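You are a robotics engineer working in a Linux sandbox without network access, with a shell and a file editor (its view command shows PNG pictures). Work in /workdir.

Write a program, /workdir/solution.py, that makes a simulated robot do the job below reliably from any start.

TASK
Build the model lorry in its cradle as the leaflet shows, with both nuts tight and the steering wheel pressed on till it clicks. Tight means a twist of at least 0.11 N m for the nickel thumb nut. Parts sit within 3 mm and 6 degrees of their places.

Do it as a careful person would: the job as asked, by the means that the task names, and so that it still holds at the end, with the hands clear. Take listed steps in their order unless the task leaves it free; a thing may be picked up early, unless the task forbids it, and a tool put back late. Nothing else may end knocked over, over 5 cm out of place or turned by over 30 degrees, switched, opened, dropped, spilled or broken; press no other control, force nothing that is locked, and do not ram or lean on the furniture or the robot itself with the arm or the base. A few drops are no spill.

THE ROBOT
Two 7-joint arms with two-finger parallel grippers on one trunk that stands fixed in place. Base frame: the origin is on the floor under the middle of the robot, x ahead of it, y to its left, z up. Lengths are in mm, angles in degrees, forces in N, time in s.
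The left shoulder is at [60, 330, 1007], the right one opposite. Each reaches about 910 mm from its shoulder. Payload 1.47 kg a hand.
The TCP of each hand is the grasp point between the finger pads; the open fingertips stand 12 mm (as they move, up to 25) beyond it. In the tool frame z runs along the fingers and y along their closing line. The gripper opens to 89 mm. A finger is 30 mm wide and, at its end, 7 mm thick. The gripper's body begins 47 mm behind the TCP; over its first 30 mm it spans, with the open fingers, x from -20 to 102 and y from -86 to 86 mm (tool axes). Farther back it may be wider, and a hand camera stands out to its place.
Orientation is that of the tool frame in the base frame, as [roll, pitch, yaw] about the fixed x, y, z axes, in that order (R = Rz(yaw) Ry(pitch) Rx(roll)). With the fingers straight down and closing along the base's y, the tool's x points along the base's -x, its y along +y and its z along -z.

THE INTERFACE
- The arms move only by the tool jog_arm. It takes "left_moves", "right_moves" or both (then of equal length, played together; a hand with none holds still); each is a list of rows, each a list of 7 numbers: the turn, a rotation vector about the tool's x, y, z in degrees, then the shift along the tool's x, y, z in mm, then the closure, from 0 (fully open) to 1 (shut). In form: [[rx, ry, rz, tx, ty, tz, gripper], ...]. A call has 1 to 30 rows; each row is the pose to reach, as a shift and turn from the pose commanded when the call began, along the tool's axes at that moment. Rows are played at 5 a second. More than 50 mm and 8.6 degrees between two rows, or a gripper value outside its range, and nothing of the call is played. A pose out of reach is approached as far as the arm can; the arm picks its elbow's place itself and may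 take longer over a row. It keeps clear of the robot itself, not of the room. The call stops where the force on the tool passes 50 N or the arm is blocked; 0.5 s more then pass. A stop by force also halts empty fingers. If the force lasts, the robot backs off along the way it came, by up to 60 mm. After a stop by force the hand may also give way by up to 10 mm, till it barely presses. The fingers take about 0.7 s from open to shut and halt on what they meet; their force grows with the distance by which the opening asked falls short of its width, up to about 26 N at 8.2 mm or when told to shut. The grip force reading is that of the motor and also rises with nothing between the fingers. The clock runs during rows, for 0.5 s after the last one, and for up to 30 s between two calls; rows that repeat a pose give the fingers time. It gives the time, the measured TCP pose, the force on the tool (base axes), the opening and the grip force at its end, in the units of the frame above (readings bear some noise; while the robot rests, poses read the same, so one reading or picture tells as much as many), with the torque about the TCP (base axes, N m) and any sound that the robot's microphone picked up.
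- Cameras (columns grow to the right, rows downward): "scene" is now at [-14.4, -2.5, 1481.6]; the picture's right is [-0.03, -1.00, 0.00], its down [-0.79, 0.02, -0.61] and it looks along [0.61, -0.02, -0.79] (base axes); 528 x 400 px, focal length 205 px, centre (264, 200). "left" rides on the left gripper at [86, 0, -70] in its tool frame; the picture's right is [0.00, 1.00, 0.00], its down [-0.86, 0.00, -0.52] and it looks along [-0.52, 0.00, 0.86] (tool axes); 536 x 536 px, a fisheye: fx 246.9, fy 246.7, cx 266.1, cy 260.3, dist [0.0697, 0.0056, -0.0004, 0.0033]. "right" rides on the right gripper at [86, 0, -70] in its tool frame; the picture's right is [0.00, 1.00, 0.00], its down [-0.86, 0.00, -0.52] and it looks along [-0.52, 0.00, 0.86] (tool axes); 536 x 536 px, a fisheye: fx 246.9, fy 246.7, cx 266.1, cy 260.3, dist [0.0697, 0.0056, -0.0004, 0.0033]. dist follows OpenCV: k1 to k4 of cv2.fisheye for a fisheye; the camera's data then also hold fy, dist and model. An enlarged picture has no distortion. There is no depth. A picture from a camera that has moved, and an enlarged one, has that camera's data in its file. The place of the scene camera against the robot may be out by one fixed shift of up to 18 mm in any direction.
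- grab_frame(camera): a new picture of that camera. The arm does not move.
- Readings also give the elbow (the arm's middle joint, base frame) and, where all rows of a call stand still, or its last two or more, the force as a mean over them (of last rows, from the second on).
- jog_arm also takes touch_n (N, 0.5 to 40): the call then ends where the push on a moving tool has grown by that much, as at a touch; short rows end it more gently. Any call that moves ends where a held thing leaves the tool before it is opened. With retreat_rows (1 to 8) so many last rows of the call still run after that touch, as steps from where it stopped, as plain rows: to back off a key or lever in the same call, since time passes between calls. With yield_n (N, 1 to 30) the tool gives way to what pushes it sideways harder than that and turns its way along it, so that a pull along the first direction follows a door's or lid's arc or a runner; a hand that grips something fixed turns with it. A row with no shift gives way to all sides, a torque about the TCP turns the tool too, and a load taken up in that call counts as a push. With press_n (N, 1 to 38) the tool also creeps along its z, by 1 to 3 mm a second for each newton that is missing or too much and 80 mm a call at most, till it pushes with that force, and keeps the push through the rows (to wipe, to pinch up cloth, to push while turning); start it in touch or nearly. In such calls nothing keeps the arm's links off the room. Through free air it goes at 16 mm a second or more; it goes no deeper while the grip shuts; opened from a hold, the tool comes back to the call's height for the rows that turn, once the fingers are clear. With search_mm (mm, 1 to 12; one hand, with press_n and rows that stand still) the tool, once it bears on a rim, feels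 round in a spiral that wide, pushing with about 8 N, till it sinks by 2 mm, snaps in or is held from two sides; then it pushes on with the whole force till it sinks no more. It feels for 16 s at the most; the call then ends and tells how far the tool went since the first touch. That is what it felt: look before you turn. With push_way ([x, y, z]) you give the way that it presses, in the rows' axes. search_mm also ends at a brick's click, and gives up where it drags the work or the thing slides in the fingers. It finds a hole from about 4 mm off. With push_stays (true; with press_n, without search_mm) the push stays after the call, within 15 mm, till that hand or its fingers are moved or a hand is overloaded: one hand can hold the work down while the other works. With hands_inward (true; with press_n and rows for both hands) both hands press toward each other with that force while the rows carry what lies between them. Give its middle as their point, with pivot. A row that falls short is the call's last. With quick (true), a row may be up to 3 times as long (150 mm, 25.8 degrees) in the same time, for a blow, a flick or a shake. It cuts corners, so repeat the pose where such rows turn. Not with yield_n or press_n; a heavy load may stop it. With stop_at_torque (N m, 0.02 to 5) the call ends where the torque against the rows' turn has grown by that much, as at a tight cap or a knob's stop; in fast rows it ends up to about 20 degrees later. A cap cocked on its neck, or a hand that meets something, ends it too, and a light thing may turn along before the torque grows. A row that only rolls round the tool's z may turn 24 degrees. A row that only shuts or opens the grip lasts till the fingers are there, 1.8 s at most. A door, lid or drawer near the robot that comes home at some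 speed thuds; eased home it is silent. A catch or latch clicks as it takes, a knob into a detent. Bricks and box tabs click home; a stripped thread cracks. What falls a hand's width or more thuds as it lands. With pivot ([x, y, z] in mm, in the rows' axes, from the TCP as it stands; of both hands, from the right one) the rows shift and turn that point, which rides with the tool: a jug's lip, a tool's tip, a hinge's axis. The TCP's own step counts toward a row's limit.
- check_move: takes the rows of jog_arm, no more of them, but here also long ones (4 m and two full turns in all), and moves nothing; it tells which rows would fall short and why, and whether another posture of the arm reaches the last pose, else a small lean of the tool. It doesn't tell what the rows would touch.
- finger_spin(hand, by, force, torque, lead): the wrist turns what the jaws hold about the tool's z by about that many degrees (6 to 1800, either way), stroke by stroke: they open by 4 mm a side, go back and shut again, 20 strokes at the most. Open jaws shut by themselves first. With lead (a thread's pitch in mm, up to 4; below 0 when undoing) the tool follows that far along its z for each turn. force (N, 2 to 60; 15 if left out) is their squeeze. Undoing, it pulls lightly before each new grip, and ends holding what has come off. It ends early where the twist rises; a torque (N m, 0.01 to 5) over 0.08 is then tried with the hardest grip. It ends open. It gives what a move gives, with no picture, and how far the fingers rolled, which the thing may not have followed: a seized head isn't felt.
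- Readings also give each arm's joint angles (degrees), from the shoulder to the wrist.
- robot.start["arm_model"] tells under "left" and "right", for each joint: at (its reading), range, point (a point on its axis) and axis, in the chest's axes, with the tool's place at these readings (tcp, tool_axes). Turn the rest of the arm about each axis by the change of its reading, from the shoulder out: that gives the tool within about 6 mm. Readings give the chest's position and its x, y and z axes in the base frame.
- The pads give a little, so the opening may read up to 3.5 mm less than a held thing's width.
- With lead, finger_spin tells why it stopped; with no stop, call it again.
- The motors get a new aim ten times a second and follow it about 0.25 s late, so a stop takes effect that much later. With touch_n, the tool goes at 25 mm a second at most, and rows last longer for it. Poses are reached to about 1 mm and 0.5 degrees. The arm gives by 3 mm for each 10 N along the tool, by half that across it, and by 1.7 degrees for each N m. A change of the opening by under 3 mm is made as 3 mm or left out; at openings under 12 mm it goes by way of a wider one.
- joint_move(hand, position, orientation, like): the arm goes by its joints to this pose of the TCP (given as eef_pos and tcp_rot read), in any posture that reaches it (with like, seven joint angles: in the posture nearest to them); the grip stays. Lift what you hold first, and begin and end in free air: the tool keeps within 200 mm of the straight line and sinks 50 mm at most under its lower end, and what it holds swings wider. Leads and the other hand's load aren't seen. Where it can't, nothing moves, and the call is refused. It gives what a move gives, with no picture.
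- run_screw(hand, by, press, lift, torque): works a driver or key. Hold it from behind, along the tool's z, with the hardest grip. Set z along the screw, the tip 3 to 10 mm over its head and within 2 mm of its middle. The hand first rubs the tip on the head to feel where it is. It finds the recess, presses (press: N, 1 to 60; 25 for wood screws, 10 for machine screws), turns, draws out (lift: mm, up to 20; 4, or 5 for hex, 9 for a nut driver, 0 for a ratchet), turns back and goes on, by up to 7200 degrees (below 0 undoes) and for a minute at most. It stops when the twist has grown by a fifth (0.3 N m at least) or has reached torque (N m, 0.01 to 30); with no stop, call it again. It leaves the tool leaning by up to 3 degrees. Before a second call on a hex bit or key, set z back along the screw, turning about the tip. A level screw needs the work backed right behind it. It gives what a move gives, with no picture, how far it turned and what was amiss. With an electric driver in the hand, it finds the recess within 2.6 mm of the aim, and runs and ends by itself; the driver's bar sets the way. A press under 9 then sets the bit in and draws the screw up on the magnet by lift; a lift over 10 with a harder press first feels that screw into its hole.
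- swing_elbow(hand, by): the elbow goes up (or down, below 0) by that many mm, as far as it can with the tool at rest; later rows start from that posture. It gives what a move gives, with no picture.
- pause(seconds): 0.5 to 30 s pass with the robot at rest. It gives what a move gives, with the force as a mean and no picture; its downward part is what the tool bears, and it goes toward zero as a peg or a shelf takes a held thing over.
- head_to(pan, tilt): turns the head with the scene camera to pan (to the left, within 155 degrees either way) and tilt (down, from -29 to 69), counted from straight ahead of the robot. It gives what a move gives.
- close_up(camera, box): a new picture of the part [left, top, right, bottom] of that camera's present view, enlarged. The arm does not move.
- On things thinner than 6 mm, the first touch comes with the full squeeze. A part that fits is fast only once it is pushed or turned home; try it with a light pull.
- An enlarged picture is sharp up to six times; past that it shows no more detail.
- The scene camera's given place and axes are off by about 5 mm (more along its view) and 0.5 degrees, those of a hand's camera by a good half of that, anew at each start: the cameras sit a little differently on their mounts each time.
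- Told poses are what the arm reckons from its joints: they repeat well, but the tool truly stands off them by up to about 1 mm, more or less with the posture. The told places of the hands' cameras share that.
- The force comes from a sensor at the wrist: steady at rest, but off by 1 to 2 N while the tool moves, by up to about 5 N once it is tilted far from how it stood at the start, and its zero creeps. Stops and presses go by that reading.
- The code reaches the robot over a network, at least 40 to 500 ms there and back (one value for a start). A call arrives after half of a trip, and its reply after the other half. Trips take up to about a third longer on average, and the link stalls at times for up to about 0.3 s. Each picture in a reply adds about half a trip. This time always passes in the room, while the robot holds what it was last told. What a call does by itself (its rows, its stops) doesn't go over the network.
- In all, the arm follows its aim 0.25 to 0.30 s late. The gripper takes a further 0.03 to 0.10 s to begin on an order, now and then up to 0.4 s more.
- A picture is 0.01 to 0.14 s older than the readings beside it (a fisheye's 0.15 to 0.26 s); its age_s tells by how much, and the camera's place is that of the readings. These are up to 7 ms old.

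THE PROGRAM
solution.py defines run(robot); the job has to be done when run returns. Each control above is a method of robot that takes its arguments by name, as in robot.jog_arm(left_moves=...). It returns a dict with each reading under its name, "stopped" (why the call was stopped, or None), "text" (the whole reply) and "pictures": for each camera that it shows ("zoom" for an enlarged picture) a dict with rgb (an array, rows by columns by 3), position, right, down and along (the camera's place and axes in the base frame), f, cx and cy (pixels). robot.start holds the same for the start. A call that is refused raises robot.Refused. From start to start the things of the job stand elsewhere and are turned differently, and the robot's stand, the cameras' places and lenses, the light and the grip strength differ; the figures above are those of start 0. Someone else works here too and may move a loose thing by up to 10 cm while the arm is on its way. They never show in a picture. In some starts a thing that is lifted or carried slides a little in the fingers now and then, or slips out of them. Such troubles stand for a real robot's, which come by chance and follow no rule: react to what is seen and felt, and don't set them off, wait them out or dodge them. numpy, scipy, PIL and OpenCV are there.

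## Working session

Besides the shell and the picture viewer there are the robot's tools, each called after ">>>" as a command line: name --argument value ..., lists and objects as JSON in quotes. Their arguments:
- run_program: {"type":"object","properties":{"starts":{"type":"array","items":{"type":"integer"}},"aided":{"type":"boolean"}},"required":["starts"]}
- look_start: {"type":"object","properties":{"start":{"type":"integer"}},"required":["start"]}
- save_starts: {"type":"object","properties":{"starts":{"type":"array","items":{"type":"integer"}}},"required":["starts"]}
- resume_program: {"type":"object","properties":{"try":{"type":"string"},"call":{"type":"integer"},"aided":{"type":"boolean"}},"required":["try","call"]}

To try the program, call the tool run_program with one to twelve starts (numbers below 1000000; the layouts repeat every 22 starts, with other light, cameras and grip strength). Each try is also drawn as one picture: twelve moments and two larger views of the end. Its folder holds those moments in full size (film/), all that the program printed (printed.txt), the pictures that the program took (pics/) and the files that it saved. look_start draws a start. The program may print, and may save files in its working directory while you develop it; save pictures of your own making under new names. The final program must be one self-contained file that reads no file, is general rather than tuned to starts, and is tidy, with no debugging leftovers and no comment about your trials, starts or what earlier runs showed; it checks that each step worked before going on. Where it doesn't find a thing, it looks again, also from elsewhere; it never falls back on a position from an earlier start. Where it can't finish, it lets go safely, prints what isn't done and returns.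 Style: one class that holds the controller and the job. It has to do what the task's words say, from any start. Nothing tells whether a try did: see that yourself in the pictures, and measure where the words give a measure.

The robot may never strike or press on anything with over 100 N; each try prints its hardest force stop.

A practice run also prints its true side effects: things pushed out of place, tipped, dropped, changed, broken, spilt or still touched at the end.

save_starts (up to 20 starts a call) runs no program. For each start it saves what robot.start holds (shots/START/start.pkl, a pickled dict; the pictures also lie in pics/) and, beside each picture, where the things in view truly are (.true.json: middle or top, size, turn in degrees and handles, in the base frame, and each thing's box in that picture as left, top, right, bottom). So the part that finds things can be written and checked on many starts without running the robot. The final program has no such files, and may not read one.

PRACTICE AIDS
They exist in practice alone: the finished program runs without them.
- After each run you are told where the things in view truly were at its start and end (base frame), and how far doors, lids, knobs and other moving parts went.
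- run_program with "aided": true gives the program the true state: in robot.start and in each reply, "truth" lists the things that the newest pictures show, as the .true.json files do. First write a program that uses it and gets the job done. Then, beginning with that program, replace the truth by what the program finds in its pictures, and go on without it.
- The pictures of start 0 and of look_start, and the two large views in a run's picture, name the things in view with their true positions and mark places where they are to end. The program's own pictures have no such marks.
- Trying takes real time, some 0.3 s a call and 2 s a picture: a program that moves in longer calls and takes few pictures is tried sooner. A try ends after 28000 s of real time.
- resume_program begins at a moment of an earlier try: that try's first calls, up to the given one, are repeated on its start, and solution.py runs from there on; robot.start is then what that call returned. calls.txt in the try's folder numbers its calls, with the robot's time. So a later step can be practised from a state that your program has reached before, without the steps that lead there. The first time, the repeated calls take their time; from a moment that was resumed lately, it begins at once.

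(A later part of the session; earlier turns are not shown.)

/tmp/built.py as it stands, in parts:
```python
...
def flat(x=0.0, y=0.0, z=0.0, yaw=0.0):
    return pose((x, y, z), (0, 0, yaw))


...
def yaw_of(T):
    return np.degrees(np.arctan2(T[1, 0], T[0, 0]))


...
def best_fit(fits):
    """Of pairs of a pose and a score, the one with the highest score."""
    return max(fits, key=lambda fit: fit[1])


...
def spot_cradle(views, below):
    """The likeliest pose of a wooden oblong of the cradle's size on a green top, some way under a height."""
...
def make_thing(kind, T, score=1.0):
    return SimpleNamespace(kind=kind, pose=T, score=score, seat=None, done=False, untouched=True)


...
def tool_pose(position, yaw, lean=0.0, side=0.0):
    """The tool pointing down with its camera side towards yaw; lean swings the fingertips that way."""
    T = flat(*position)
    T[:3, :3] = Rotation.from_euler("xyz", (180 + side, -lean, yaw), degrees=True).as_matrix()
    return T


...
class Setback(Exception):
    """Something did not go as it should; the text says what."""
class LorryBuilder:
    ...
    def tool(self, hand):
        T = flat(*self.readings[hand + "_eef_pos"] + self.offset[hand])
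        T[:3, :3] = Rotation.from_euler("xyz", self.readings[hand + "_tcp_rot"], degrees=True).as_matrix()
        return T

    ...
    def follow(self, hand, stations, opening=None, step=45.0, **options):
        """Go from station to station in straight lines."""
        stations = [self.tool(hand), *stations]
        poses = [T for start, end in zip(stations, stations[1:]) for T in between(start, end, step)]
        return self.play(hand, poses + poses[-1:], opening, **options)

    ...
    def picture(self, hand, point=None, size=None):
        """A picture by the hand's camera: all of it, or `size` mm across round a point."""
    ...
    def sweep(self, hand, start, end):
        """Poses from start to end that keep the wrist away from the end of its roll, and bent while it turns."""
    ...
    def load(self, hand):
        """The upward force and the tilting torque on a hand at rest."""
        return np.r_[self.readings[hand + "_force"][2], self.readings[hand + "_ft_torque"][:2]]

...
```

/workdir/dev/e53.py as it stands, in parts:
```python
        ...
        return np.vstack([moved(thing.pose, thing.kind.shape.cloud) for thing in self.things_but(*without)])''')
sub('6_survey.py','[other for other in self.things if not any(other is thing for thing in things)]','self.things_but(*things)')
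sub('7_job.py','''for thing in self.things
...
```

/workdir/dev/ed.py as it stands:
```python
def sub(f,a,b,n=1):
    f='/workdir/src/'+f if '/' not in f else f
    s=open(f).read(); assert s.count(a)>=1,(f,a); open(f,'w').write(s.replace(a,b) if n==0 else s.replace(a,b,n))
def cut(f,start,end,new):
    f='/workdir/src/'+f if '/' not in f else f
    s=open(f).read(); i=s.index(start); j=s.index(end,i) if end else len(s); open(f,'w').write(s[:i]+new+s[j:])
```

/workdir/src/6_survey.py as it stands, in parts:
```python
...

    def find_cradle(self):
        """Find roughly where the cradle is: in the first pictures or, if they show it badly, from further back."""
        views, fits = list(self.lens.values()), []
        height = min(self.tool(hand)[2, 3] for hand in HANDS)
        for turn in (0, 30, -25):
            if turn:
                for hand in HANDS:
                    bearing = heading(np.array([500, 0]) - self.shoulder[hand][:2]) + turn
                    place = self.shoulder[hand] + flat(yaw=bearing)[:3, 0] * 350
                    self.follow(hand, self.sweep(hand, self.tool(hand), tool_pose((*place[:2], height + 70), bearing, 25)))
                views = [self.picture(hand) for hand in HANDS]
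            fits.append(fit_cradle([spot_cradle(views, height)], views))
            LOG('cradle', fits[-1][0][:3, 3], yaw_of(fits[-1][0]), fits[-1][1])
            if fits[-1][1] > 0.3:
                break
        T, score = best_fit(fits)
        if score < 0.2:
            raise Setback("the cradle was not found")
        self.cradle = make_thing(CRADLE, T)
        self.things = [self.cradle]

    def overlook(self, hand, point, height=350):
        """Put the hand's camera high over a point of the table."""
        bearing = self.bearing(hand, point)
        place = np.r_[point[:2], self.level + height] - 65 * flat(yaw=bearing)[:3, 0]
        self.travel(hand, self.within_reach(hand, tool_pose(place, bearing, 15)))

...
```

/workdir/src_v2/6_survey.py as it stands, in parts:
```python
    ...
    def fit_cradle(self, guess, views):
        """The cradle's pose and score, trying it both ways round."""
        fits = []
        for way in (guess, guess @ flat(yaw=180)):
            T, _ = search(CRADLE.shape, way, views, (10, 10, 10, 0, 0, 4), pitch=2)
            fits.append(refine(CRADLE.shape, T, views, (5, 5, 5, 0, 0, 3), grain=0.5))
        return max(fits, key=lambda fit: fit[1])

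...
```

>>> run_program --starts '[116,134,139,144,146,149,150,151]' --aided true

```text
start 116: the program ran to its end; ended at 1946 s after 1029 calls; force stops 1, the hardest at 83 N; side effects: none; picture: runs/061_start116/film.png
truly, at the start (base frame, mm): wheel set middle [490.0, 214.0, 759.0], turned 95.0 degrees; wheel set middle [577.0, 287.0, 759.0], turned -13.0 degrees; wheel set middle [502.0, 43.0, 759.0], turned -49.0 degrees; lorry chassis middle [703.0, 88.0, 768.0], turned -56.0 degrees; brass radiator middle [594.0, 176.0, 757.0], turned -72.0 degrees; teal bonnet middle [540.0, -169.0, 755.0], turned -50.0 degrees; red seat middle [665.0, 282.0, 753.0], turned 41.0 degrees; cream cab middle [734.0, 245.0, 769.0], turned 155.0 degrees; teal cab roof middle [827.0, 262.0, 747.0], turned -23.0 degrees; load bed middle [532.0, -324.0, 753.0], turned -138.0 degrees; side board middle [631.0, -206.0, 758.0], turned -96.0 degrees; side board middle [667.0, -209.0, 758.0], turned -96.0 degrees; end board middle [703.0, -213.0, 758.0], turned -96.0 degrees; end board middle [739.0, -217.0, 758.0], turned -96.0 degrees; steering wheel middle [718.0, -98.0, 744.0], turned 37.0 degrees; nickel thumb nut middle [809.0, -69.0, 745.0], turned -119.0 degrees
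truly, at the end (base frame, mm): wheel set middle [633.0, -31.0, 769.0], turned 90.0 degrees; wheel set middle [633.0, -74.0, 769.0], turned -90.0 degrees; wheel set middle [633.0, 64.0, 769.0], turned 90.0 degrees; lorry chassis middle [634.0, -5.0, 789.0], turned -90.0 degrees; brass radiator middle [633.0, 90.0, 802.0], turned -90.0 degrees; teal bonnet middle [633.0, 65.0, 800.0], turned -90.0 degrees; red seat middle [634.0, 14.0, 798.0], turned -90.0 degrees; cream cab middle [634.0, 24.0, 808.0], turned -90.0 degrees; teal cab roof middle [634.0, 24.0, 838.0], turned -90.0 degrees; load bed middle [634.0, -53.0, 798.0], turned -89.0 degrees; side board middle [608.0, -54.0, 809.0], turned -89.0 degrees; side board middle [660.0, -53.0, 809.0], turned -89.0 degrees; end board middle [633.0, 0.0, 809.0], turned 1.0 degrees; end board middle [634.0, -105.0, 809.0], turned -179.0 degrees; steering wheel middle [634.0, 33.0, 812.0], turned 158.0 degrees; nickel thumb nut middle [634.0, -79.0, 800.0], turned -84.0 degrees
Setback: the wheel set slipped out of the fingers.
Setback: the wheel set slipped out of the fingers.
Setback: the nut is not home.
Setback: the end board slipped out of the fingers.
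Setback: the end board is not home.
Setback: the side board slipped out of the fingers.
Setback: the side board slipped out of the fingers.
Setback: the cab slipped out of the fingers.
Setback: the cab slipped out of the fingers.
The lorry is built.

start 134: the program ran to its end; ended at 1777 s after 1017 calls; force stops 0; side effects: none; picture: runs/061_start134/film.png
truly, at the start (base frame, mm): wheel set middle [294.0, -47.0, 759.0], turned 19.0 degrees; wheel set middle [381.0, 11.0, 759.0], turned 98.0 degrees; wheel set middle [542.0, -229.0, 759.0], turned -173.0 degrees; lorry chassis middle [292.0, -315.0, 767.0], turned -122.0 degrees; brass radiator middle [347.0, -137.0, 757.0], turned 110.0 degrees; teal bonnet middle [405.0, -148.0, 755.0], turned 70.0 degrees; red seat middle [720.0, -86.0, 753.0], turned -109.0 degrees; cream cab middle [523.0, -90.0, 769.0], turned -20.0 degrees; teal cab roof middle [453.0, -59.0, 747.0], turned 8.0 degrees; load bed middle [328.0, -655.0, 753.0], turned 19.0 degrees; side board middle [448.0, -569.0, 758.0], turned -93.0 degrees; side board middle [484.0, -570.0, 758.0], turned -93.0 degrees; end board middle [520.0, -572.0, 758.0], turned -93.0 degrees; end board middle [555.0, -574.0, 758.0], turned -93.0 degrees; steering wheel middle [362.0, -71.0, 744.0], turned 131.0 degrees; nickel thumb nut middle [299.0, -441.0, 745.0], turned 120.0 degrees
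truly, at the end (base frame, mm): wheel set middle [433.0, -375.0, 769.0], turned -90.0 degrees; wheel set middle [433.0, -238.0, 769.0], turned 90.0 degrees; wheel set middle [433.0, -332.0, 769.0], turned -90.0 degrees; lorry chassis middle [434.0, -305.0, 789.0], turned -90.0 degrees; brass radiator middle [434.0, -211.0, 802.0], turned 90.0 degrees; teal bonnet middle [434.0, -235.0, 800.0], turned -90.0 degrees; red seat middle [434.0, -286.0, 798.0], turned -90.0 degrees; cream cab middle [434.0, -275.0, 808.0], turned 91.0 degrees; teal cab roof middle [434.0, -275.0, 838.0], turned 90.0 degrees; load bed middle [434.0, -353.0, 798.0], turned -89.0 degrees; side board middle [408.0, -354.0, 809.0], turned -90.0 degrees; side board middle [460.0, -353.0, 809.0], turned -89.0 degrees; end board middle [434.0, -301.0, 809.0], turned -180.0 degrees; end board middle [435.0, -405.0, 809.0], turned -179.0 degrees; steering wheel middle [434.0, -267.0, 812.0], turned 116.0 degrees; nickel thumb nut middle [434.0, -379.0, 800.0], turned 90.0 degrees
Setback: the chassis slipped out of the fingers.
Setback: joint_move was refused (it found no way there; nothing moved).
Setback: the end board slipped out of the fingers.
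Setback: the end board is not home.
Setback: the side board slipped out of the fingers.
Setback: the seat slipped out of the fingers.
Setback: the cab slipped out of the fingers.
The lorry is built.

start 139: the program ran to its end; ended at 1520 s after 783 calls; force stops 0; side effects: none; picture: runs/061_start139/film.png
truly, at the start (base frame, mm): wheel set middle [353.0, 255.0, 759.0], turned 128.0 degrees; wheel set middle [306.0, 188.0, 759.0], turned -129.0 degrees; wheel set middle [491.0, 334.0, 759.0], turned -63.0 degrees; lorry chassis middle [518.0, 41.0, 767.0], turned -46.0 degrees; brass radiator middle [495.0, 127.0, 757.0], turned -135.0 degrees; teal bonnet middle [455.0, 189.0, 755.0], turned -41.0 degrees; red seat middle [395.0, 165.0, 753.0], turned -96.0 degrees; cream cab middle [623.0, 307.0, 769.0], turned -172.0 degrees; teal cab roof middle [769.0, 189.0, 747.0], turned -52.0 degrees; load bed middle [698.0, -134.0, 753.0], turned -8.0 degrees; side board middle [789.0, -1.0, 758.0], turned -44.0 degrees; side board middle [814.0, 25.0, 758.0], turned -44.0 degrees; end board middle [839.0, 51.0, 758.0], turned -44.0 degrees; end board middle [863.0, 77.0, 758.0], turned -44.0 degrees; steering wheel middle [528.0, 222.0, 744.0], turned -168.0 degrees; nickel thumb nut middle [529.0, -57.0, 745.0], turned 92.0 degrees
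truly, at the end (base frame, mm): wheel set middle [645.0, 107.0, 769.0], turned 135.0 degrees; wheel set middle [675.0, 76.0, 769.0], turned -45.0 degrees; wheel set middle [579.0, 173.0, 769.0], turned -45.0 degrees; lorry chassis middle [626.0, 125.0, 789.0], turned -45.0 degrees; brass radiator middle [560.0, 192.0, 802.0], turned -45.0 degrees; teal bonnet middle [577.0, 175.0, 800.0], turned -45.0 degrees; red seat middle [613.0, 139.0, 798.0], turned -45.0 degrees; cream cab middle [605.0, 146.0, 808.0], turned 135.0 degrees; teal cab roof middle [605.0, 146.0, 838.0], turned -45.0 degrees; load bed middle [660.0, 91.0, 798.0], turned -45.0 degrees; side board middle [642.0, 72.0, 809.0], turned -45.0 degrees; side board middle [678.0, 110.0, 809.0], turned -45.0 degrees; end board middle [697.0, 54.0, 809.0], turned 45.0 degrees; end board middle [623.0, 127.0, 809.0], turned 45.0 degrees; steering wheel middle [600.0, 152.0, 812.0], turned 43.0 degrees; nickel thumb nut middle [642.0, 109.0, 800.0], turned -150.0 degrees
Setback: the wheel set slipped out of the fingers.
Setback: the end board slipped out of the fingers.
Setback: the side board slipped out of the fingers.
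Setback: the radiator slipped out of the fingers.
Setback: the steering wheel slipped out of the fingers.
The lorry is built.

start 144: the program ran to its end; ended at 2330 s after 1068 calls; force stops 0; side effects: none; picture: runs/061_start144/film.png
truly, at the start (base frame, mm): wheel set middle [360.0, 33.0, 759.0], turned -158.0 degrees; wheel set middle [495.0, 72.0, 759.0], turned -42.0 degrees; wheel set middle [433.0, 89.0, 759.0], turned -130.0 degrees; lorry chassis middle [486.0, -80.0, 767.0], turned -45.0 degrees; brass radiator middle [584.0, -79.0, 757.0], turned -67.0 degrees; teal bonnet middle [726.0, 56.0, 755.0], turned 63.0 degrees; red seat middle [606.0, 179.0, 753.0], turned 33.0 degrees; cream cab middle [578.0, 333.0, 769.0], turned 102.0 degrees; teal cab roof middle [542.0, 218.0, 747.0], turned -131.0 degrees; load bed middle [734.0, -256.0, 753.0], turned -71.0 degrees; side board middle [782.0, -149.0, 758.0], turned -47.0 degrees; side board middle [808.0, -124.0, 758.0], turned -47.0 degrees; end board middle [835.0, -99.0, 758.0], turned -47.0 degrees; end board middle [861.0, -75.0, 758.0], turned -47.0 degrees; steering wheel middle [676.0, 140.0, 744.0], turned -20.0 degrees; nickel thumb nut middle [641.0, -133.0, 745.0], turned 142.0 degrees
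truly, at the end (base frame, mm): wheel set middle [677.0, -65.0, 769.0], turned -45.0 degrees; wheel set middle [646.0, -34.0, 769.0], turned -45.0 degrees; wheel set middle [579.0, 31.0, 769.0], turned -45.0 degrees; lorry chassis middle [628.0, -17.0, 789.0], turned -44.0 degrees; brass radiator middle [560.0, 50.0, 802.0], turned 136.0 degrees; teal bonnet middle [578.0, 32.0, 800.0], turned -45.0 degrees; red seat middle [615.0, -3.0, 798.0], turned -45.0 degrees; cream cab middle [606.0, 4.0, 808.0], turned -45.0 degrees; teal cab roof middle [607.0, 4.0, 838.0], turned -45.0 degrees; load bed middle [662.0, -50.0, 798.0], turned 137.0 degrees; side board middle [680.0, -31.0, 809.0], turned -43.0 degrees; side board middle [645.0, -69.0, 809.0], turned -43.0 degrees; end board middle [624.0, -14.0, 809.0], turned 47.0 degrees; end board middle [700.0, -85.0, 809.0], turned 47.0 degrees; steering wheel middle [601.0, 10.0, 811.0], turned 57.0 degrees; nickel thumb nut middle [681.0, -68.0, 800.0], turned 92.0 degrees
Setback: the wheel set slipped out of the fingers.
Setback: the chassis slipped out of the fingers.
Setback: the nut slipped out of the fingers.
Setback: the end board slipped out of the fingers.
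Setback: the end board has been knocked off its seat.
Setback: the end board slipped out of the fingers.
Setback: the end board does not go onto its seat.
Setback: the fingers missed the end board.
Setback: the side board slipped out of the fingers.
Setback: the seat slipped out of the fingers.
The lorry is built.

start 146: the program ran to its end; ended at 1474 s after 792 calls; force stops 0; side effects: none; picture: runs/061_start146/film.png
truly, at the start (base frame, mm): wheel set middle [309.0, -120.0, 759.0], turned -96.0 degrees; wheel set middle [439.0, -184.0, 759.0], turned 119.0 degrees; wheel set middle [270.0, -208.0, 759.0], turned -83.0 degrees; lorry chassis middle [320.0, -363.0, 767.0], turned -87.0 degrees; brass radiator middle [595.0, -185.0, 757.0], turned 94.0 degrees; teal bonnet middle [534.0, -266.0, 755.0], turned 153.0 degrees; red seat middle [363.0, -194.0, 753.0], turned 54.0 degrees; cream cab middle [392.0, -71.0, 769.0], turned 7.0 degrees; teal cab roof middle [533.0, -373.0, 747.0], turned -42.0 degrees; load bed middle [345.0, -618.0, 753.0], turned 103.0 degrees; side board middle [451.0, -572.0, 758.0], turned -69.0 degrees; side board middle [485.0, -559.0, 758.0], turned -69.0 degrees; end board middle [518.0, -546.0, 758.0], turned -69.0 degrees; end board middle [552.0, -533.0, 758.0], turned -69.0 degrees; steering wheel middle [562.0, -59.0, 744.0], turned -176.0 degrees; nickel thumb nut middle [333.0, -500.0, 745.0], turned 101.0 degrees
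truly, at the end (base frame, mm): wheel set middle [432.0, -424.0, 769.0], turned 118.0 degrees; wheel set middle [432.0, -287.0, 769.0], turned 90.0 degrees; wheel set middle [432.0, -381.0, 769.0], turned -90.0 degrees; lorry chassis middle [433.0, -355.0, 789.0], turned -90.0 degrees; brass radiator middle [432.0, -260.0, 802.0], turned 90.0 degrees; teal bonnet middle [432.0, -285.0, 800.0], turned 90.0 degrees; red seat middle [433.0, -336.0, 798.0], turned -89.0 degrees; cream cab middle [432.0, -325.0, 808.0], turned 90.0 degrees; teal cab roof middle [432.0, -324.0, 838.0], turned -90.0 degrees; load bed middle [433.0, -403.0, 798.0], turned 91.0 degrees; side board middle [407.0, -403.0, 809.0], turned -89.0 degrees; side board middle [459.0, -403.0, 809.0], turned -89.0 degrees; end board middle [434.0, -455.0, 809.0], turned 2.0 degrees; end board middle [432.0, -351.0, 809.0], turned 1.0 degrees; steering wheel middle [432.0, -317.0, 812.0], turned 5.0 degrees; nickel thumb nut middle [433.0, -377.0, 800.0], turned -44.0 degrees
Setback: the wheel set slipped out of the fingers.
Setback: the nut slipped out of the fingers.
Setback: the nut slipped out of the fingers.
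Setback: the side board slipped out of the fingers.
Setback: the seat slipped out of the fingers.
Setback: the seat slipped out of the fingers.
Setback: the bonnet slipped out of the fingers.
Setback: the radiator slipped out of the fingers.
The lorry is built.

start 149: the program ran to its end; ended at 1610 s after 701 calls; force stops 0; side effects: none; picture: runs/061_start149/film.png
truly, at the start (base frame, mm): wheel set middle [531.0, 126.0, 759.0], turned 31.0 degrees; wheel set middle [307.0, 15.0, 759.0], turned -149.0 degrees; wheel set middle [348.0, -96.0, 759.0], turned 46.0 degrees; lorry chassis middle [501.0, -163.0, 767.0], turned -77.0 degrees; brass radiator middle [539.0, 189.0, 757.0], turned 47.0 degrees; teal bonnet middle [531.0, 296.0, 755.0], turned -111.0 degrees; red seat middle [469.0, 168.0, 753.0], turned 29.0 degrees; cream cab middle [393.0, 46.0, 769.0], turned -21.0 degrees; teal cab roof middle [715.0, 5.0, 747.0], turned 174.0 degrees; load bed middle [766.0, -400.0, 753.0], turned -110.0 degrees; side board middle [774.0, -203.0, 758.0], turned -40.0 degrees; side board middle [797.0, -175.0, 758.0], turned -40.0 degrees; end board middle [820.0, -147.0, 758.0], turned -40.0 degrees; end board middle [843.0, -120.0, 758.0], turned -40.0 degrees; steering wheel middle [633.0, 105.0, 744.0], turned 72.0 degrees; nickel thumb nut middle [697.0, -325.0, 745.0], turned -148.0 degrees
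truly, at the end (base frame, mm): wheel set middle [611.0, -70.0, 769.0], turned 135.0 degrees; wheel set middle [641.0, -100.0, 769.0], turned 135.0 degrees; wheel set middle [544.0, -3.0, 769.0], turned 135.0 degrees; lorry chassis middle [593.0, -51.0, 789.0], turned -45.0 degrees; brass radiator middle [526.0, 16.0, 802.0], turned 135.0 degrees; teal bonnet middle [544.0, -1.0, 800.0], turned 135.0 degrees; red seat middle [580.0, -38.0, 798.0], turned -44.0 degrees; cream cab middle [572.0, -29.0, 808.0], turned 135.0 degrees; teal cab roof middle [573.0, -29.0, 838.0], turned 135.0 degrees; load bed middle [627.0, -85.0, 798.0], turned -44.0 degrees; side board middle [609.0, -103.0, 809.0], turned -44.0 degrees; side board middle [645.0, -66.0, 809.0], turned -44.0 degrees; end board middle [665.0, -121.0, 809.0], turned 46.0 degrees; end board middle [590.0, -49.0, 809.0], turned -134.0 degrees; steering wheel middle [567.0, -24.0, 812.0], turned 146.0 degrees; nickel thumb nut middle [609.0, -66.0, 800.0], turned 47.0 degrees
Setback: the wheel set is not where it was.
Setback: the end board slipped out of the fingers.
Setback: the side board slipped out of the fingers.
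Setback: the radiator slipped out of the fingers.
The lorry is built.

start 150: the program ran to its end; ended at 1744 s after 788 calls; force stops 0; side effects: none; picture: runs/061_start150/film.png
truly, at the start (base frame, mm): wheel set middle [417.0, -114.0, 759.0], turned -75.0 degrees; wheel set middle [282.0, -48.0, 759.0], turned -95.0 degrees; wheel set middle [276.0, -125.0, 759.0], turned -84.0 degrees; lorry chassis middle [308.0, -352.0, 767.0], turned 133.0 degrees; brass radiator middle [344.0, -176.0, 757.0], turned 5.0 degrees; teal bonnet middle [549.0, -277.0, 755.0], turned -108.0 degrees; red seat middle [302.0, -206.0, 753.0], turned -159.0 degrees; cream cab middle [555.0, -104.0, 769.0], turned -8.0 degrees; teal cab roof middle [439.0, -34.0, 747.0], turned 114.0 degrees; load bed middle [320.0, -552.0, 753.0], turned 17.0 degrees; side board middle [458.0, -524.0, 758.0], turned -91.0 degrees; side board middle [494.0, -524.0, 758.0], turned -91.0 degrees; end board middle [530.0, -525.0, 758.0], turned -91.0 degrees; end board middle [566.0, -525.0, 758.0], turned -91.0 degrees; steering wheel middle [567.0, -408.0, 744.0], turned 100.0 degrees; nickel thumb nut middle [377.0, -653.0, 745.0], turned -174.0 degrees
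truly, at the end (base frame, mm): wheel set middle [433.0, -236.0, 769.0], turned -90.0 degrees; wheel set middle [432.0, -330.0, 769.0], turned -91.0 degrees; wheel set middle [432.0, -373.0, 769.0], turned -91.0 degrees; lorry chassis middle [432.0, -304.0, 789.0], turned -91.0 degrees; brass radiator middle [433.0, -209.0, 802.0], turned -91.0 degrees; teal bonnet middle [433.0, -234.0, 800.0], turned -91.0 degrees; red seat middle [432.0, -285.0, 798.0], turned -92.0 degrees; cream cab middle [432.0, -274.0, 808.0], turned -91.0 degrees; teal cab roof middle [432.0, -274.0, 838.0], turned 89.0 degrees; load bed middle [431.0, -352.0, 798.0], turned 89.0 degrees; side board middle [406.0, -352.0, 809.0], turned -91.0 degrees; side board middle [458.0, -352.0, 809.0], turned 89.0 degrees; end board middle [430.0, -404.0, 809.0], turned 179.0 degrees; end board middle [432.0, -300.0, 809.0], turned 179.0 degrees; steering wheel middle [433.0, -266.0, 811.0], turned -19.0 degrees; nickel thumb nut middle [432.0, -326.0, 800.0], turned 169.0 degrees
Setback: the chassis slipped out of the fingers.
Setback: the load bed is not where it was.
Setback: the seat slipped out of the fingers.
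Setback: the bonnet slipped out of the fingers.
Setback: the cab slipped out of the fingers.
Setback: the cab slipped out of the fingers.
The lorry is built.

start 151: the program ran to its end; ended at 2413 s after 1018 calls; force stops 0; side effects: none; picture: runs/061_start151/film.png
truly, at the start (base frame, mm): wheel set middle [284.0, 177.0, 759.0], turned -52.0 degrees; wheel set middle [328.0, 116.0, 759.0], turned -42.0 degrees; wheel set middle [432.0, 327.0, 759.0], turned 1.0 degrees; lorry chassis middle [479.0, 45.0, 767.0], turned 134.0 degrees; brass radiator middle [484.0, 163.0, 757.0], turned -148.0 degrees; teal bonnet middle [433.0, 193.0, 755.0], turned 44.0 degrees; red seat middle [474.0, 227.0, 753.0], turned -50.0 degrees; cream cab middle [655.0, 163.0, 769.0], turned -83.0 degrees; teal cab roof middle [581.0, 252.0, 747.0], turned -131.0 degrees; load bed middle [665.0, -201.0, 753.0], turned -78.0 degrees; side board middle [730.0, -69.0, 758.0], turned -66.0 degrees; side board middle [763.0, -54.0, 758.0], turned -66.0 degrees; end board middle [796.0, -40.0, 758.0], turned -66.0 degrees; end board middle [829.0, -25.0, 758.0], turned -66.0 degrees; steering wheel middle [692.0, 112.0, 744.0], turned -104.0 degrees; nickel thumb nut middle [558.0, -113.0, 745.0], turned -155.0 degrees
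truly, at the end (base frame, mm): wheel set middle [611.0, 72.0, 769.0], turned -45.0 degrees; wheel set middle [543.0, 138.0, 769.0], turned -45.0 degrees; wheel set middle [641.0, 42.0, 769.0], turned -45.0 degrees; lorry chassis middle [592.0, 90.0, 789.0], turned -44.0 degrees; brass radiator middle [525.0, 156.0, 802.0], turned 136.0 degrees; teal bonnet middle [542.0, 139.0, 800.0], turned -44.0 degrees; red seat middle [579.0, 104.0, 798.0], turned -44.0 degrees; cream cab middle [570.0, 112.0, 808.0], turned -44.0 degrees; teal cab roof middle [570.0, 112.0, 838.0], turned -44.0 degrees; load bed middle [627.0, 57.0, 798.0], turned -43.0 degrees; side board middle [609.0, 38.0, 809.0], turned -43.0 degrees; side board middle [645.0, 76.0, 809.0], turned -43.0 degrees; end board middle [589.0, 93.0, 809.0], turned -133.0 degrees; end board middle [665.0, 21.0, 809.0], turned -133.0 degrees; steering wheel middle [565.0, 117.0, 812.0], turned -43.0 degrees; nickel thumb nut middle [645.0, 39.0, 800.0], turned 96.0 degrees
Setback: the nut slipped out of the fingers.
Setback: the end board slipped out of the fingers.
Setback: the side board slipped out of the fingers.
Setback: the side board slipped out of the fingers.
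Setback: the fingers met something beside the side board.
Setback: the fingers met something beside the side board.
Setback: the cab is not where it was.
The lorry is built.
```

```bash
cd /workdir && grep -n -i "passed\|force on the tool pass\|blocked\|stopped in" runs/061_start116/log.txt | grep -v "changed by\|torque\|left the tool" | cut -c1-330; grep -n "stop" runs/061_start116/calls.txt | head
```

```text
6:6 25/24 jog_a r 11  [234.2, -60.3, 1106.5] [167.6, -23.8, 63.9] w 88.7 F [-0.1, 1.2, -0.8] [52, -52, 9, 143, -4, 64, -2] stopped in row 6 (left hand): the force on the tool passed its limit a {'stops so far': '1, the hardest at 83 N'}
```

View /workdir/runs/061_start146/film.png

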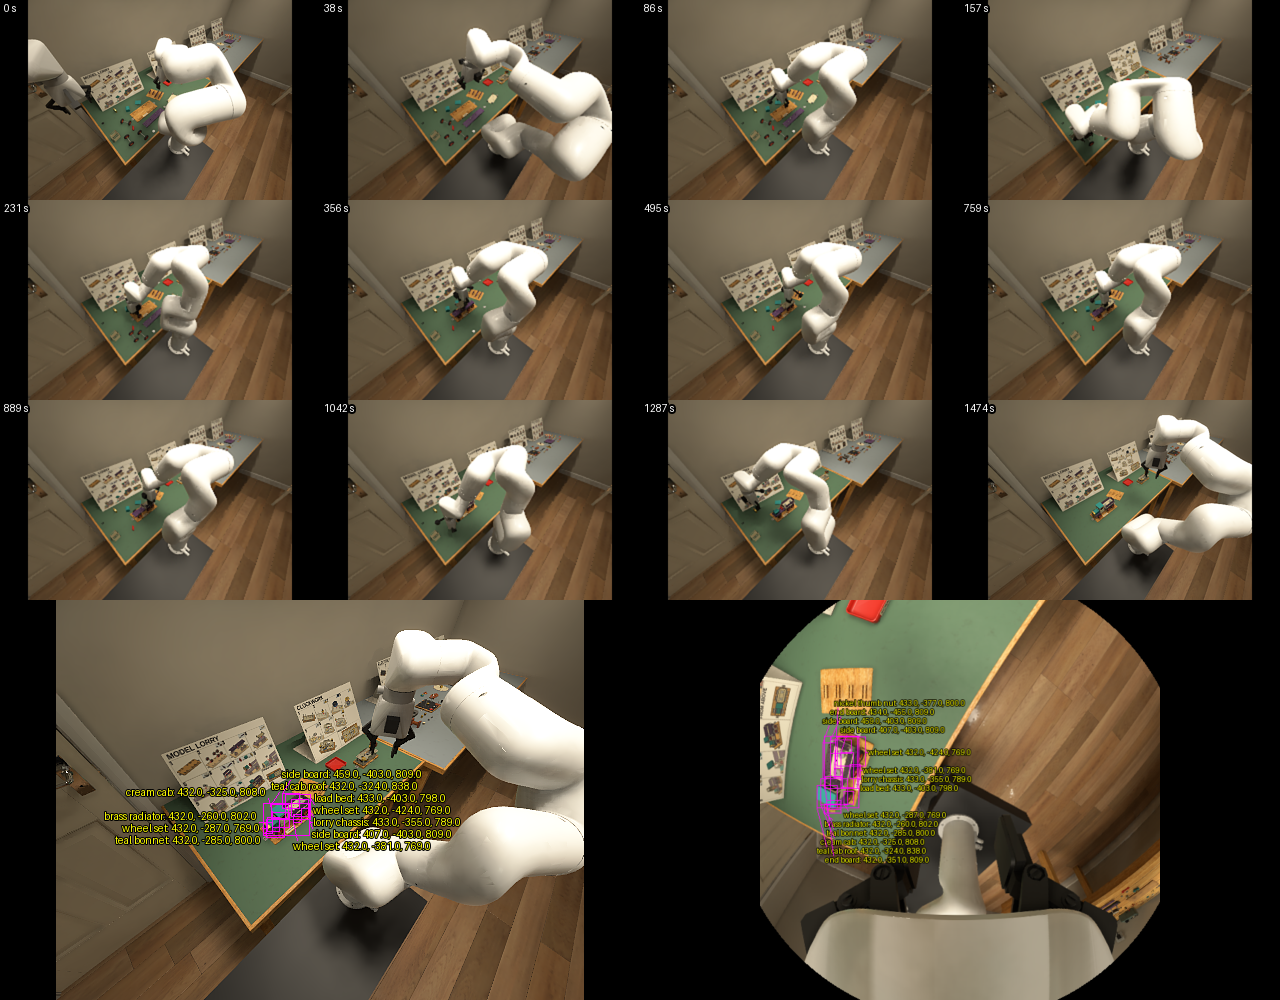

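```bash
cd /workdir && head -24 runs/061_start116/log.txt | cut -c1-330; head -12 runs/061_start116/calls.txt | cut -c1-250; head -3 runs/060_start116/log.txt | cut -c1-200;  python3 - <<'E'
import pickle,glob
for s in range(1000,1022):
    d=pickle.load(open(f'/workdir/shots/{s}/start.pkl','rb'))
    print(s%22,d['left_eef_pos'],d['right_eef_pos'],d['left_tcp_rot'],d['right_tcp_rot'])
E
```

```text
cradle [602.77 -32.98 772.85] -92.40295854488244 0.20764999660280323
1 11/11 jog_a l 28  [407.2, 287.5, 1100.1] [-179.9, -24.8, -6.9] w 88.7 F [0.2, 0.8, 0.6] [7, -45, 0, 141, 0, 59, 0]  
2 12/16 jog_a r 18  [198.1, -8.3, 1099.9] [-179.8, -25.2, 66.5] w 88.7 F [-0.2, -0.1, -0.2] [60, -46, 5, 142, 6, 59, -4]  
cradle [636.44  -2.85 737.16] 88.65585866216504 0.24965821754329925
5 24/22 jog_a l 10  [229.8, 25.7, 1098.2] [176.4, -27.9, -60.3] w 88.7 F [7.9, 21.7, -2.4] [41, -49, 12, 144, 20, 59, -17]  
6 25/24 jog_a r 11  [234.2, -60.3, 1106.5] [167.6, -23.8, 63.9] w 88.7 F [-0.1, 1.2, -0.8] [52, -52, 9, 143, -4, 64, -2] stopped in row 6 (left hand): the force on the tool passed its limit a {'stops so far': '1, the hardest at 83 N'}
cradle [606.77  -7.87 753.64] -90.66514898398638 0.2089687102229288
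9 30/29 jog_a l 2  [241.8, 20.0, 1097.0] [173.9, -21.8, -57.0] w 88.7 F [-0.4, -0.3, 0.0] [39, -42, 12, 138, 19, 64, -14]  {'stops so far': '1, the hardest at 83 N'}
10 30/30 jog_a l 2  [241.8, 20.0, 1097.0] [173.9, -21.8, -57.0] w 88.7 F [-0.3, -0.2, 0.0] [39, -42, 12, 138, 19, 64, -14]  {'stops so far': '1, the hardest at 83 N'}
11 31/33 jog_a l 15  [343.9, 433.3, 1095.1] [179.9, 0.0, 19.9] w 88.7 F [-0.6, 0.4, 0.6] [-1, -35, -13, 126, -7, 88, 8]  {'stops so far': '1, the hardest at 83 N'}
12 32/34 jog_a r 2  [234.2, -61.4, 1106.8] [171.7, -24.1, 60.6] w 88.7 F [-0.4, 0.0, -0.1] [52, -52, 7, 143, -2, 64, -1]  {'stops so far': '1, the hardest at 83 N'}
13 32/36 jog_a r 2  [234.2, -61.4, 1106.8] [171.7, -24.1, 60.6] w 88.7 F [-0.3, 0.2, -0.2] [52, -52, 7, 143, -2, 64, -1]  {'stops so far': '1, the hardest at 83 N'}
14 33/41 jog_a r 24  [209.5, -589.7, 1096.5] [179.9, 0.1, -60.1] w 88.7 F [-0.1, 0.0, -0.2] [-3, -46, -35, 125, -24, 96, 29]  {'stops so far': '1, the hardest at 83 N'}
15 34/42 jog_a l 2  [343.8, 433.2, 1095.1] [179.8, 0.0, 19.9] w 88.7 F [-0.4, 0.5, 0.2] [-1, -35, -13, 126, -7, 88, 8]  {'stops so far': '1, the hardest at 83 N'}
16 34/45 jog_a l 10  [508.6, 254.5, 1086.5] [-180.0, -15.0, -9.6] w 88.7 F [-0.4, 0.3, 0.6] [13, -17, -3, 119, -1, 63, 1]  {'stops so far': '1, the hardest at 83 N'}
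19 36/46 jog_a l 2  [508.6, 254.6, 1086.5] [-180.0, -15.0, -9.6] w 88.7 F [-0.3, 0.5, 0.5] [13, -17, -3, 119, -1, 63, 1]  {'stops so far': '1, the hardest at 83 N'}
20 37/49 jog_a l 10  [758.2, 247.0, 1085.6] [180.0, -14.7, -7.0] w 88.7 F [-0.4, 0.0, 1.0] [8, 42, -4, 41, 3, 82, -1]  {'stops so far': '1, the hardest at 83 N'}
23 38/50 jog_a l 2  [758.2, 247.1, 1085.9] [-180.0, -14.8, -7.0] w 88.7 F [-0.1, 0.0, 0.6] [8, 42, -4, 41, 3, 82, -1]  {'stops so far': '1, the hardest at 83 N'}
24 39/54 jog_a l 15  [342.9, 430.8, 1095.1] [-179.9, 0.1, 20.2] w 88.7 F [-0.2, 0.2, 0.5] [1, -36, -14, 126, -8, 88, 10]  {'stops so far': '1, the hardest at 83 N'}
25 39/55 jog_a r 2  [209.7, -589.6, 1096.7] [179.9, 0.1, -60.1] w 88.7 F [0.1, 0.4, -0.2] [-3, -46, -35, 125, -24, 96, 29]  {'stops so far': '1, the hardest at 83 N'}
26 41/60 jog_a r 22  [707.1, -53.9, 1086.1] [-179.8, -14.8, 23.0] w 88.7 F [-0.2, 0.2, 0.4] [26, 42, -6, 41, 5, 82, -2]  {'stops so far': '1, the hardest at 83 N'}
29 43/62 jog_a r 2  [707.1, -54.0, 1086.2] [-179.8, -14.8, 23.0] w 88.7 F [-0.2, 0.0, 0.1] [26, 42, -6, 41, 5, 82, -2]  {'stops so far': '1, the hardest at 83 N'}
30 43/64 jog_a r 9  [501.5, -50.7, 1086.4] [179.8, -15.3, 32.5] w 88.7 F [-0.1, -0.1, -0.2] [35, -4, -2, 106, 0, 62, 0]  {'stops so far': '1, the hardest at 83 N'}
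33 45/66 jog_a r 2  [501.5, -50.7, 1086.5] [179.8, -15.3, 32.5] w 88.7 F [-0.1, -0.2, -0.2] [35, -4, -2, 106, 0, 62, 0]  {'stops so far': '1, the hardest at 83 N'}
1 11.3 s jog_arm
2 15.6 s jog_arm
3 15.8 s grab_frame
4 15.9 s grab_frame
5 22.5 s jog_arm
6 24.2 s jog_arm
7 24.3 s grab_frame
8 24.5 s grab_frame
9 28.6 s jog_arm
10 29.6 s jog_arm
11 33.3 s jog_arm
12 34.4 s jog_arm
cradle [602.77 -32.98 772.85] -92.40295854488244 0.20764999660280323
1 6/6 jog_a l 3  [354.5, 601.6, 1133.1] [-180.0, 0.1, -179.8] w 88.7 F [-0.5, 0.1, 0.3] [-52, -14, 8, 104, 2, 90, 136]  
2 7/7 jog_a l 2  [354.5, 601.6, 1132.9] [-180.0, 0.1, -179.8] w 88.7 F [-0.6, 0.1, 0.3] [-52, -14, 8, 104, 2, 90, 136]  
10 [390.1, -33.5, 1087.2] [186.7, -710.1, 1000.9] [180.0, 0.0, 180.0] [180.0, 0.0, -180.0]
11 [389.4, -41.6, 1087.9] [397.9, -473.8, 1068.7] [-180.0, 0.0, -180.0] [180.0, 0.1, -180.0]
12 [441.6, 138.2, 982.7] [390.2, -249.2, 1082.1] [-180.0, 0.0, 179.9] [-180.0, 0.0, 179.9]
13 [462.7, -14.2, 1056.5] [381.6, -486.2, 985.3] [-180.0, 0.0, -180.0] [180.0, 0.0, 180.0]
14 [462.7, -6.8, 1041.0] [402.4, -529.2, 1053.7] [-180.0, 0.0, 180.0] [180.0, 0.0, 180.0]
15 [437.3, 150.7, 1029.7] [562.2, -324.3, 1026.5] [180.0, 0.0, 180.0] [-180.0, 0.1, -179.9]
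16 [574.1, 215.3, 988.4] [432.8, -163.9, 1016.9] [-179.9, 0.0, -179.9] [179.8, 0.0, 179.8]
17 [457.2, 73.2, 991.9] [448.6, -289.5, 978.1] [180.0, 0.1, 180.0] [-180.0, 0.0, -180.0]
18 [459.5, -54.3, 1000.3] [442.4, -464.6, 1020.7] [-180.0, 0.0, -179.9] [179.9, 0.1, 179.9]
19 [422.8, 189.3, 1046.0] [440.0, -143.4, 1035.2] [179.9, 0.0, 180.0] [-180.0, 0.0, -180.0]
20 [402.2, 229.0, 1043.3] [429.3, -172.3, 1004.7] [-180.0, 0.0, -179.9] [180.0, 0.0, -179.9]
21 [393.3, 244.1, 1075.6] [576.4, -257.1, 999.3] [180.0, 0.1, -180.0] [179.9, 0.0, -180.0]
0 [385.3, 69.8, 1069.5] [455.7, -294.5, 1036.7] [180.0, 0.0, -180.0] [-180.0, 0.0, -179.9]
1 [400.9, 231.0, 1070.1] [446.0, -122.7, 1023.8] [180.0, 0.0, -180.0] [-179.8, 0.0, -179.8]
2 [385.6, -67.0, 1075.0] [421.4, -482.0, 1022.0] [-180.0, 0.0, 180.0] [-180.0, 0.0, -180.0]
3 [462.9, -16.8, 1069.6] [412.2, -490.6, 1087.9] [-180.0, 0.1, -179.9] [-180.0, 0.0, -180.0]
4 [463.0, -6.4, 1063.9] [372.6, -509.2, 1087.5] [179.9, -0.1, -179.9] [179.9, -0.1, 180.0]
5 [455.1, -83.6, 1003.6] [310.2, -467.4, 1020.0] [180.0, 0.0, -179.9] [180.0, 0.0, -179.9]
6 [446.5, 217.6, 1011.0] [437.1, -151.6, 1063.5] [-179.9, 0.0, -179.9] [-180.0, 0.1, -179.9]
7 [387.0, 253.8, 1087.2] [451.1, -101.1, 1018.3] [179.9, -0.1, -180.0] [-180.0, 0.0, -179.9]
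8 [425.6, 181.8, 1057.6] [545.3, -324.5, 1004.9] [180.0, 0.0, -180.0] [-180.0, 0.0, -180.0]
9 [462.7, -7.5, 991.6] [419.4, -484.1, 1011.7] [-180.0, 0.0, -179.9] [-179.7, -0.1, -179.9]
```

```bash
cd /workdir/dev && python3 - <<'E'
from ed import *
f='6_survey.py'
cut(f,'    def find_cradle(self):','    def overlook(','''    def find_cradle(self):
        """Find roughly where the cradle is: in the first pictures or, if they show it badly, from each hand's own side."""
        views, fits = list(self.lens.values()), []
        height = min(self.tool(hand)[2, 3] for hand in HANDS)
        for inward in (0, 5, 22):
            if inward:
                for hand in HANDS:
                    bearing = SENSE[hand] * inward
                    place = self.shoulder[hand] + flat(yaw=bearing)[:3, 0] * 350
                    vantage = tool_pose((*place[:2], height + 70), bearing, 25)
                    if not self.follow(hand, self.sweep(hand, self.tool(hand), vantage)):
                        raise Setback("the %s arm was stopped on its way" % hand)
                views = [self.picture(hand) for hand in HANDS]
            fits.append(fit_cradle([spot_cradle(views, height)], views))
            LOG('cradle', fits[-1][0][:3, 3], yaw_of(fits[-1][0]), fits[-1][1])
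            if fits[-1][1] > 0.3:
                break
        T, score = best_fit(fits)
        if score < 0.15:
            raise Setback("the cradle was not found")
        self.cradle = make_thing(CRADLE, T)
        self.things = [self.cradle]

''')
E
cd ..; grep -n "^cradle" runs/06[01]_*/log.txt | cut -c1-150; python3 dev/ev.py 061_start146 | sed -n 25,75p
```

```text
runs/060_start110/log.txt:1:cradle [588.06 -51.22 741.34] 134.9418629065518 0.4094711784553412
runs/060_start111/log.txt:1:cradle [589.35  90.06 737.14] 134.87964749121582 0.41775866130723444
runs/060_start114/log.txt:1:cradle [ 431.06 -360.02  748.23] 90.29524756966771 0.36816494912374664
runs/060_start116/log.txt:1:cradle [602.77 -32.98 772.85] -92.40295854488244 0.20764999660280323
runs/060_start118/log.txt:1:cradle [479.53  45.9  743.7 ] 90.28413170388866 0.4054066096244008
runs/060_start120/log.txt:1:cradle [ 429.47 -304.31  736.25] 90.23240669858306 0.38289112482340465
runs/060_start123/log.txt:1:cradle [ 434.06 -356.68  740.18] 90.31927795577447 0.487175733714973
runs/060_start125/log.txt:1:cradle [432.21  -4.07 740.75] 89.95279264954885 0.362489360659274
runs/061_start116/log.txt:1:cradle [602.77 -32.98 772.85] -92.40295854488244 0.20764999660280323
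runs/061_start116/log.txt:4:cradle [636.44  -2.85 737.16] 88.65585866216504 0.24965821754329925
runs/061_start116/log.txt:7:cradle [606.77  -7.87 753.64] -90.66514898398638 0.2089687102229288
runs/061_start116/log.txt:28:cradle again [630.88  -6.62 735.88] 89.89305370365557 0.5111241022111379
runs/061_start134/log.txt:1:cradle [ 430.8  -304.94  744.11] 89.91927584881823 0.39661707668695295
runs/061_start134/log.txt:21:cradle again [ 439.34 -307.64  741.24] 89.87715289227184 0.5428784329754648
runs/061_start139/log.txt:1:cradle [624.02 128.88 740.8 ] 134.8606291564568 0.35923722193838586
runs/061_start139/log.txt:24:cradle again [627.57 127.03 742.01] 135.22397215731365 0.7316083018640719
runs/061_start144/log.txt:1:cradle [625.76 -16.28 748.76] 134.97659897578865 0.34435390404338134
runs/061_start144/log.txt:24:cradle again [625.42 -14.4  744.75] 134.77889239559272 0.5663026511325565
runs/061_start146/log.txt:1:cradle [ 433.49 -353.78  737.38] 90.0518952045405 0.39137200564431135
runs/061_start146/log.txt:21:cradle again [ 431.63 -353.98  738.58] 90.13467842505939 0.6912184097696094
runs/061_start149/log.txt:1:cradle [587.19 -54.67 748.97] 134.93013427659133 0.4159331998824916
runs/061_start149/log.txt:24:cradle again [589.06 -51.9  737.21] 134.88986767315325 0.5183760822527558
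runs/061_start150/log.txt:1:cradle [ 428.97 -307.3   738.84] 89.96982666497134 0.5107166610942706
runs/061_start150/log.txt:21:cradle again [ 435.13 -304.73  735.03] 90.04004003336664 0.6425687767523379
runs/061_start151/log.txt:1:cradle [589.9   89.59 744.87] 135.07598179842998 0.37595594909541363
runs/061_start151/log.txt:24:cradle again [595.64  91.35 739.58] 134.8151728028036 0.5615780910020808
62 holder ways [[0.67, 0.61, 0.37, 0.29], [0.73, 0.51, 0.71, 0.67]]
62 found wheel set [308.79 -119.2 739.93] 84.4 0.71
62 found wheel set [270.25 -206.95 739.93] 97.1 0.64
62 plan wheel set (right, c3.4 w4, tip, [0, 0, 12.22], [7.1, -0, 0], [-0.05, -0, 0], goal 0 room 20.0) (+2)
67 refit wheel set [0.79 0.79 0.79] [-0.39 -0.5 -0.25] -0.13
67 plan wheel set (right, c2.0 w4, tip, [0, 0, 12.22], [-5.71, 0, 0], [-0.05, -0, 0], goal 0 room 20.0) 
73 grasp [-0.4 0.29 -0.81]
76 INJECT wheel set height 54.0 w 0.0
77 SETBACK the wheel set slipped out of the fingers
80 search wheel set [[306.2, -155.99, 758.93], [306.2, -155.98, 758.93], [306.63, -155.07, 749.78], [207.75, -157.04, 749.03]]
89 locate wheel set 0.77 [305.98 -156.68 758.78] 0.5
89 sits [130.01 126.09 -10.15] [-0.02 -0.5 -4.23] aside 181.0 rise -10.0
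89 sits [224.01 126.09 -10.15] [-0.02 -0.5 -4.23] aside 256.9 rise -10.0
89 sits [267.01 126.09 -10.15] [-0.02 -0.5 -4.23] aside 295.1 rise -10.0
89 plan wheel set (right, c3.2 w4, tip, [0, 0, 12.22], [7.1, -0, 0], [-0.05, -0, 0], goal 0 room 16.5) (+2)
92 refit wheel set [0.71 0.71 0.71] [0.13 -1.44 -0.42] -0.1
92 plan wheel set (right, c2.0 w4, tip, [0, 0, 12.22], [29.13, 0, -0], [-0.05, -0, 0], goal 0 room 20.0) 
98 grasp [0.45 -1.03 0.03]
100 kept 0.55
103 kept 0.56
107 down 0.5
109 placed wheel set [0.68 0.68 0.51 0.42]
109 sits [1.05 -0.69 -0.08] [-0.25 0.36 -0.05] aside 1.3 rise 0.2
109 sits [1.05 -0.69 -0.08] [-0.25 0.36 -0.05] aside 1.3 rise 0.2
109 plan wheel set (right, c2.7 w4, tip, [0, 0, 12.22], [7.1, -0, 0], [-0.01, -0, 0], goal 0 room 16.5) (+1)
112 refit wheel set [0.66 0.66 0.66] [-0.78 -0.71 -0.25] -0.31
112 plan wheel set (right, c2.7 w4, tip, [0, 0, 12.22], [6.8, 0, 0], [-0.01, -0, 0], goal 0 room 17.1) 
118 grasp [-0.04 -0.59 -0.75]
120 kept 0.59
123 kept 0.53
127 down 0.4
129 placed wheel set [0.68 0.68 0.53 0.41]
129 sits [1.12 -0 0.04] [-0.29 0.38 0.08] aside 1.2 rise 0.3
129 sits [1.12 -0 0.04] [-0.29 0.38 0.08] aside 1.2 rise 0.3
129 plan wheel set (right, c2.0 w4, tip, [0, 0, 12.22], [-4.28, 0, 0.5], [-0.03, -0, 0], goal 0 room 20.0) 
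132 refit wheel set [0.8 0.8 0.8] [-0.26 -0.67 -0.23] 0.08
132 plan wheel set (right, c2.0 w4, tip, [0, 0, 12.22], [-4.2, 0, 0.5], [-0.03, -0, 0], goal 0 room 20.0) 
138 grasp [-0.38 -0.37 -0.51]
140 kept 0.59
143 kept 0.55
147 down -0.1
149 placed wheel set [0.67 0.67 0.67 0.41]
149 sits [1.09 0.14 -0.03] [-0.33 0.37 0.05] aside 1.2 rise 0.3
149 sits [1.09 0.14 -0.03] [-0.33 0.37 0.05] aside 1.2 rise 0.3
149 plan chassis (right, c4.0 w44, tip, [16, 0, 16], [92.95, -0, 0], [89.91, -0, 0], goal 0 room 20.0) 
152 refit chassis [0.85 0.85 0.66 0.85 0.66] [-0.03 -1.17 -0.69] -0.05
152 plan chassis (right, c3.7 w44, tip, [16, 0, 16], [92.9, 0, 0], [89.91, -0, 0], goal 0 room 20.0) 
158 grasp [-0.18 0.23 0.18]
160 kept 0.76
163 kept 0.76
175 down -0.9
```

```bash
cd /workdir && python3 dev/ev.py 061_start146 | grep "placed side board\|placed chassis\|placed load" | head; python3 dev/pic.py 1 061_start146:177 061_start146:149; cat dev/pic.py
```

```text
177 placed chassis [0.82 0.82 0.82 0.35]
197 placed load bed [0.69 0.68 0.69 0.5]
224 placed load bed [0.65 0.65 0.65 0.65]
322 placed load bed [0.65 0.65 0.65 0.65]
467 placed side board [0.83 0.83 0.8 0.77]
470 placed side board [0.8 0.8 0.8 0.8]
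521 placed side board [0.77 0.77 0.77 0.72]
540 placed side board [0.47 0.65 0.47 0.63]
543 placed side board [0.7 0.7 0.7 0.61]
571 placed side board [0.77 0.77 0.77 0.71]
import sys,glob,re,cv2,numpy as np
# pic.py SCALE RUN:CALL[:word] ... -> m1.png, packed in rows of three tiles (call numbers as ev.py prints them)
tiles=[]
for a in sys.argv[2:]:
    r,n,*w=a.split(':'); run=min(glob.glob('/workdir/runs/%s*'%r),key=len)
    fs=[f for k in (1,0,2,3) for f in sorted(glob.glob(run+'/dbg/%03d_*%s*.jpg'%(int(n)+k,w[0] if w else '')))][:1]
    if not fs: print('none for',a); continue
    im=cv2.imread(fs[0]); tiles+=[im[:,i:i+536] for i in range(0,im.shape[1],536)]
c=3 if len(tiles)<10 else 4
tiles+=[np.zeros_like(tiles[0])]*(-len(tiles)%c)
s=float(sys.argv[1]); cv2.imwrite('/workdir/m1.png',cv2.resize(np.vstack([np.hstack(tiles[i:i+c]) for i in range(0,len(tiles),c)]),None,fx=s,fy=s,interpolation=cv2.INTER_AREA))
```

```bash
cd /workdir && python3 dev/pic.py 0.8 061_start146:197:placed 061_start146:543:placed 061_start146:571:placed
```

```text
(no output)
```

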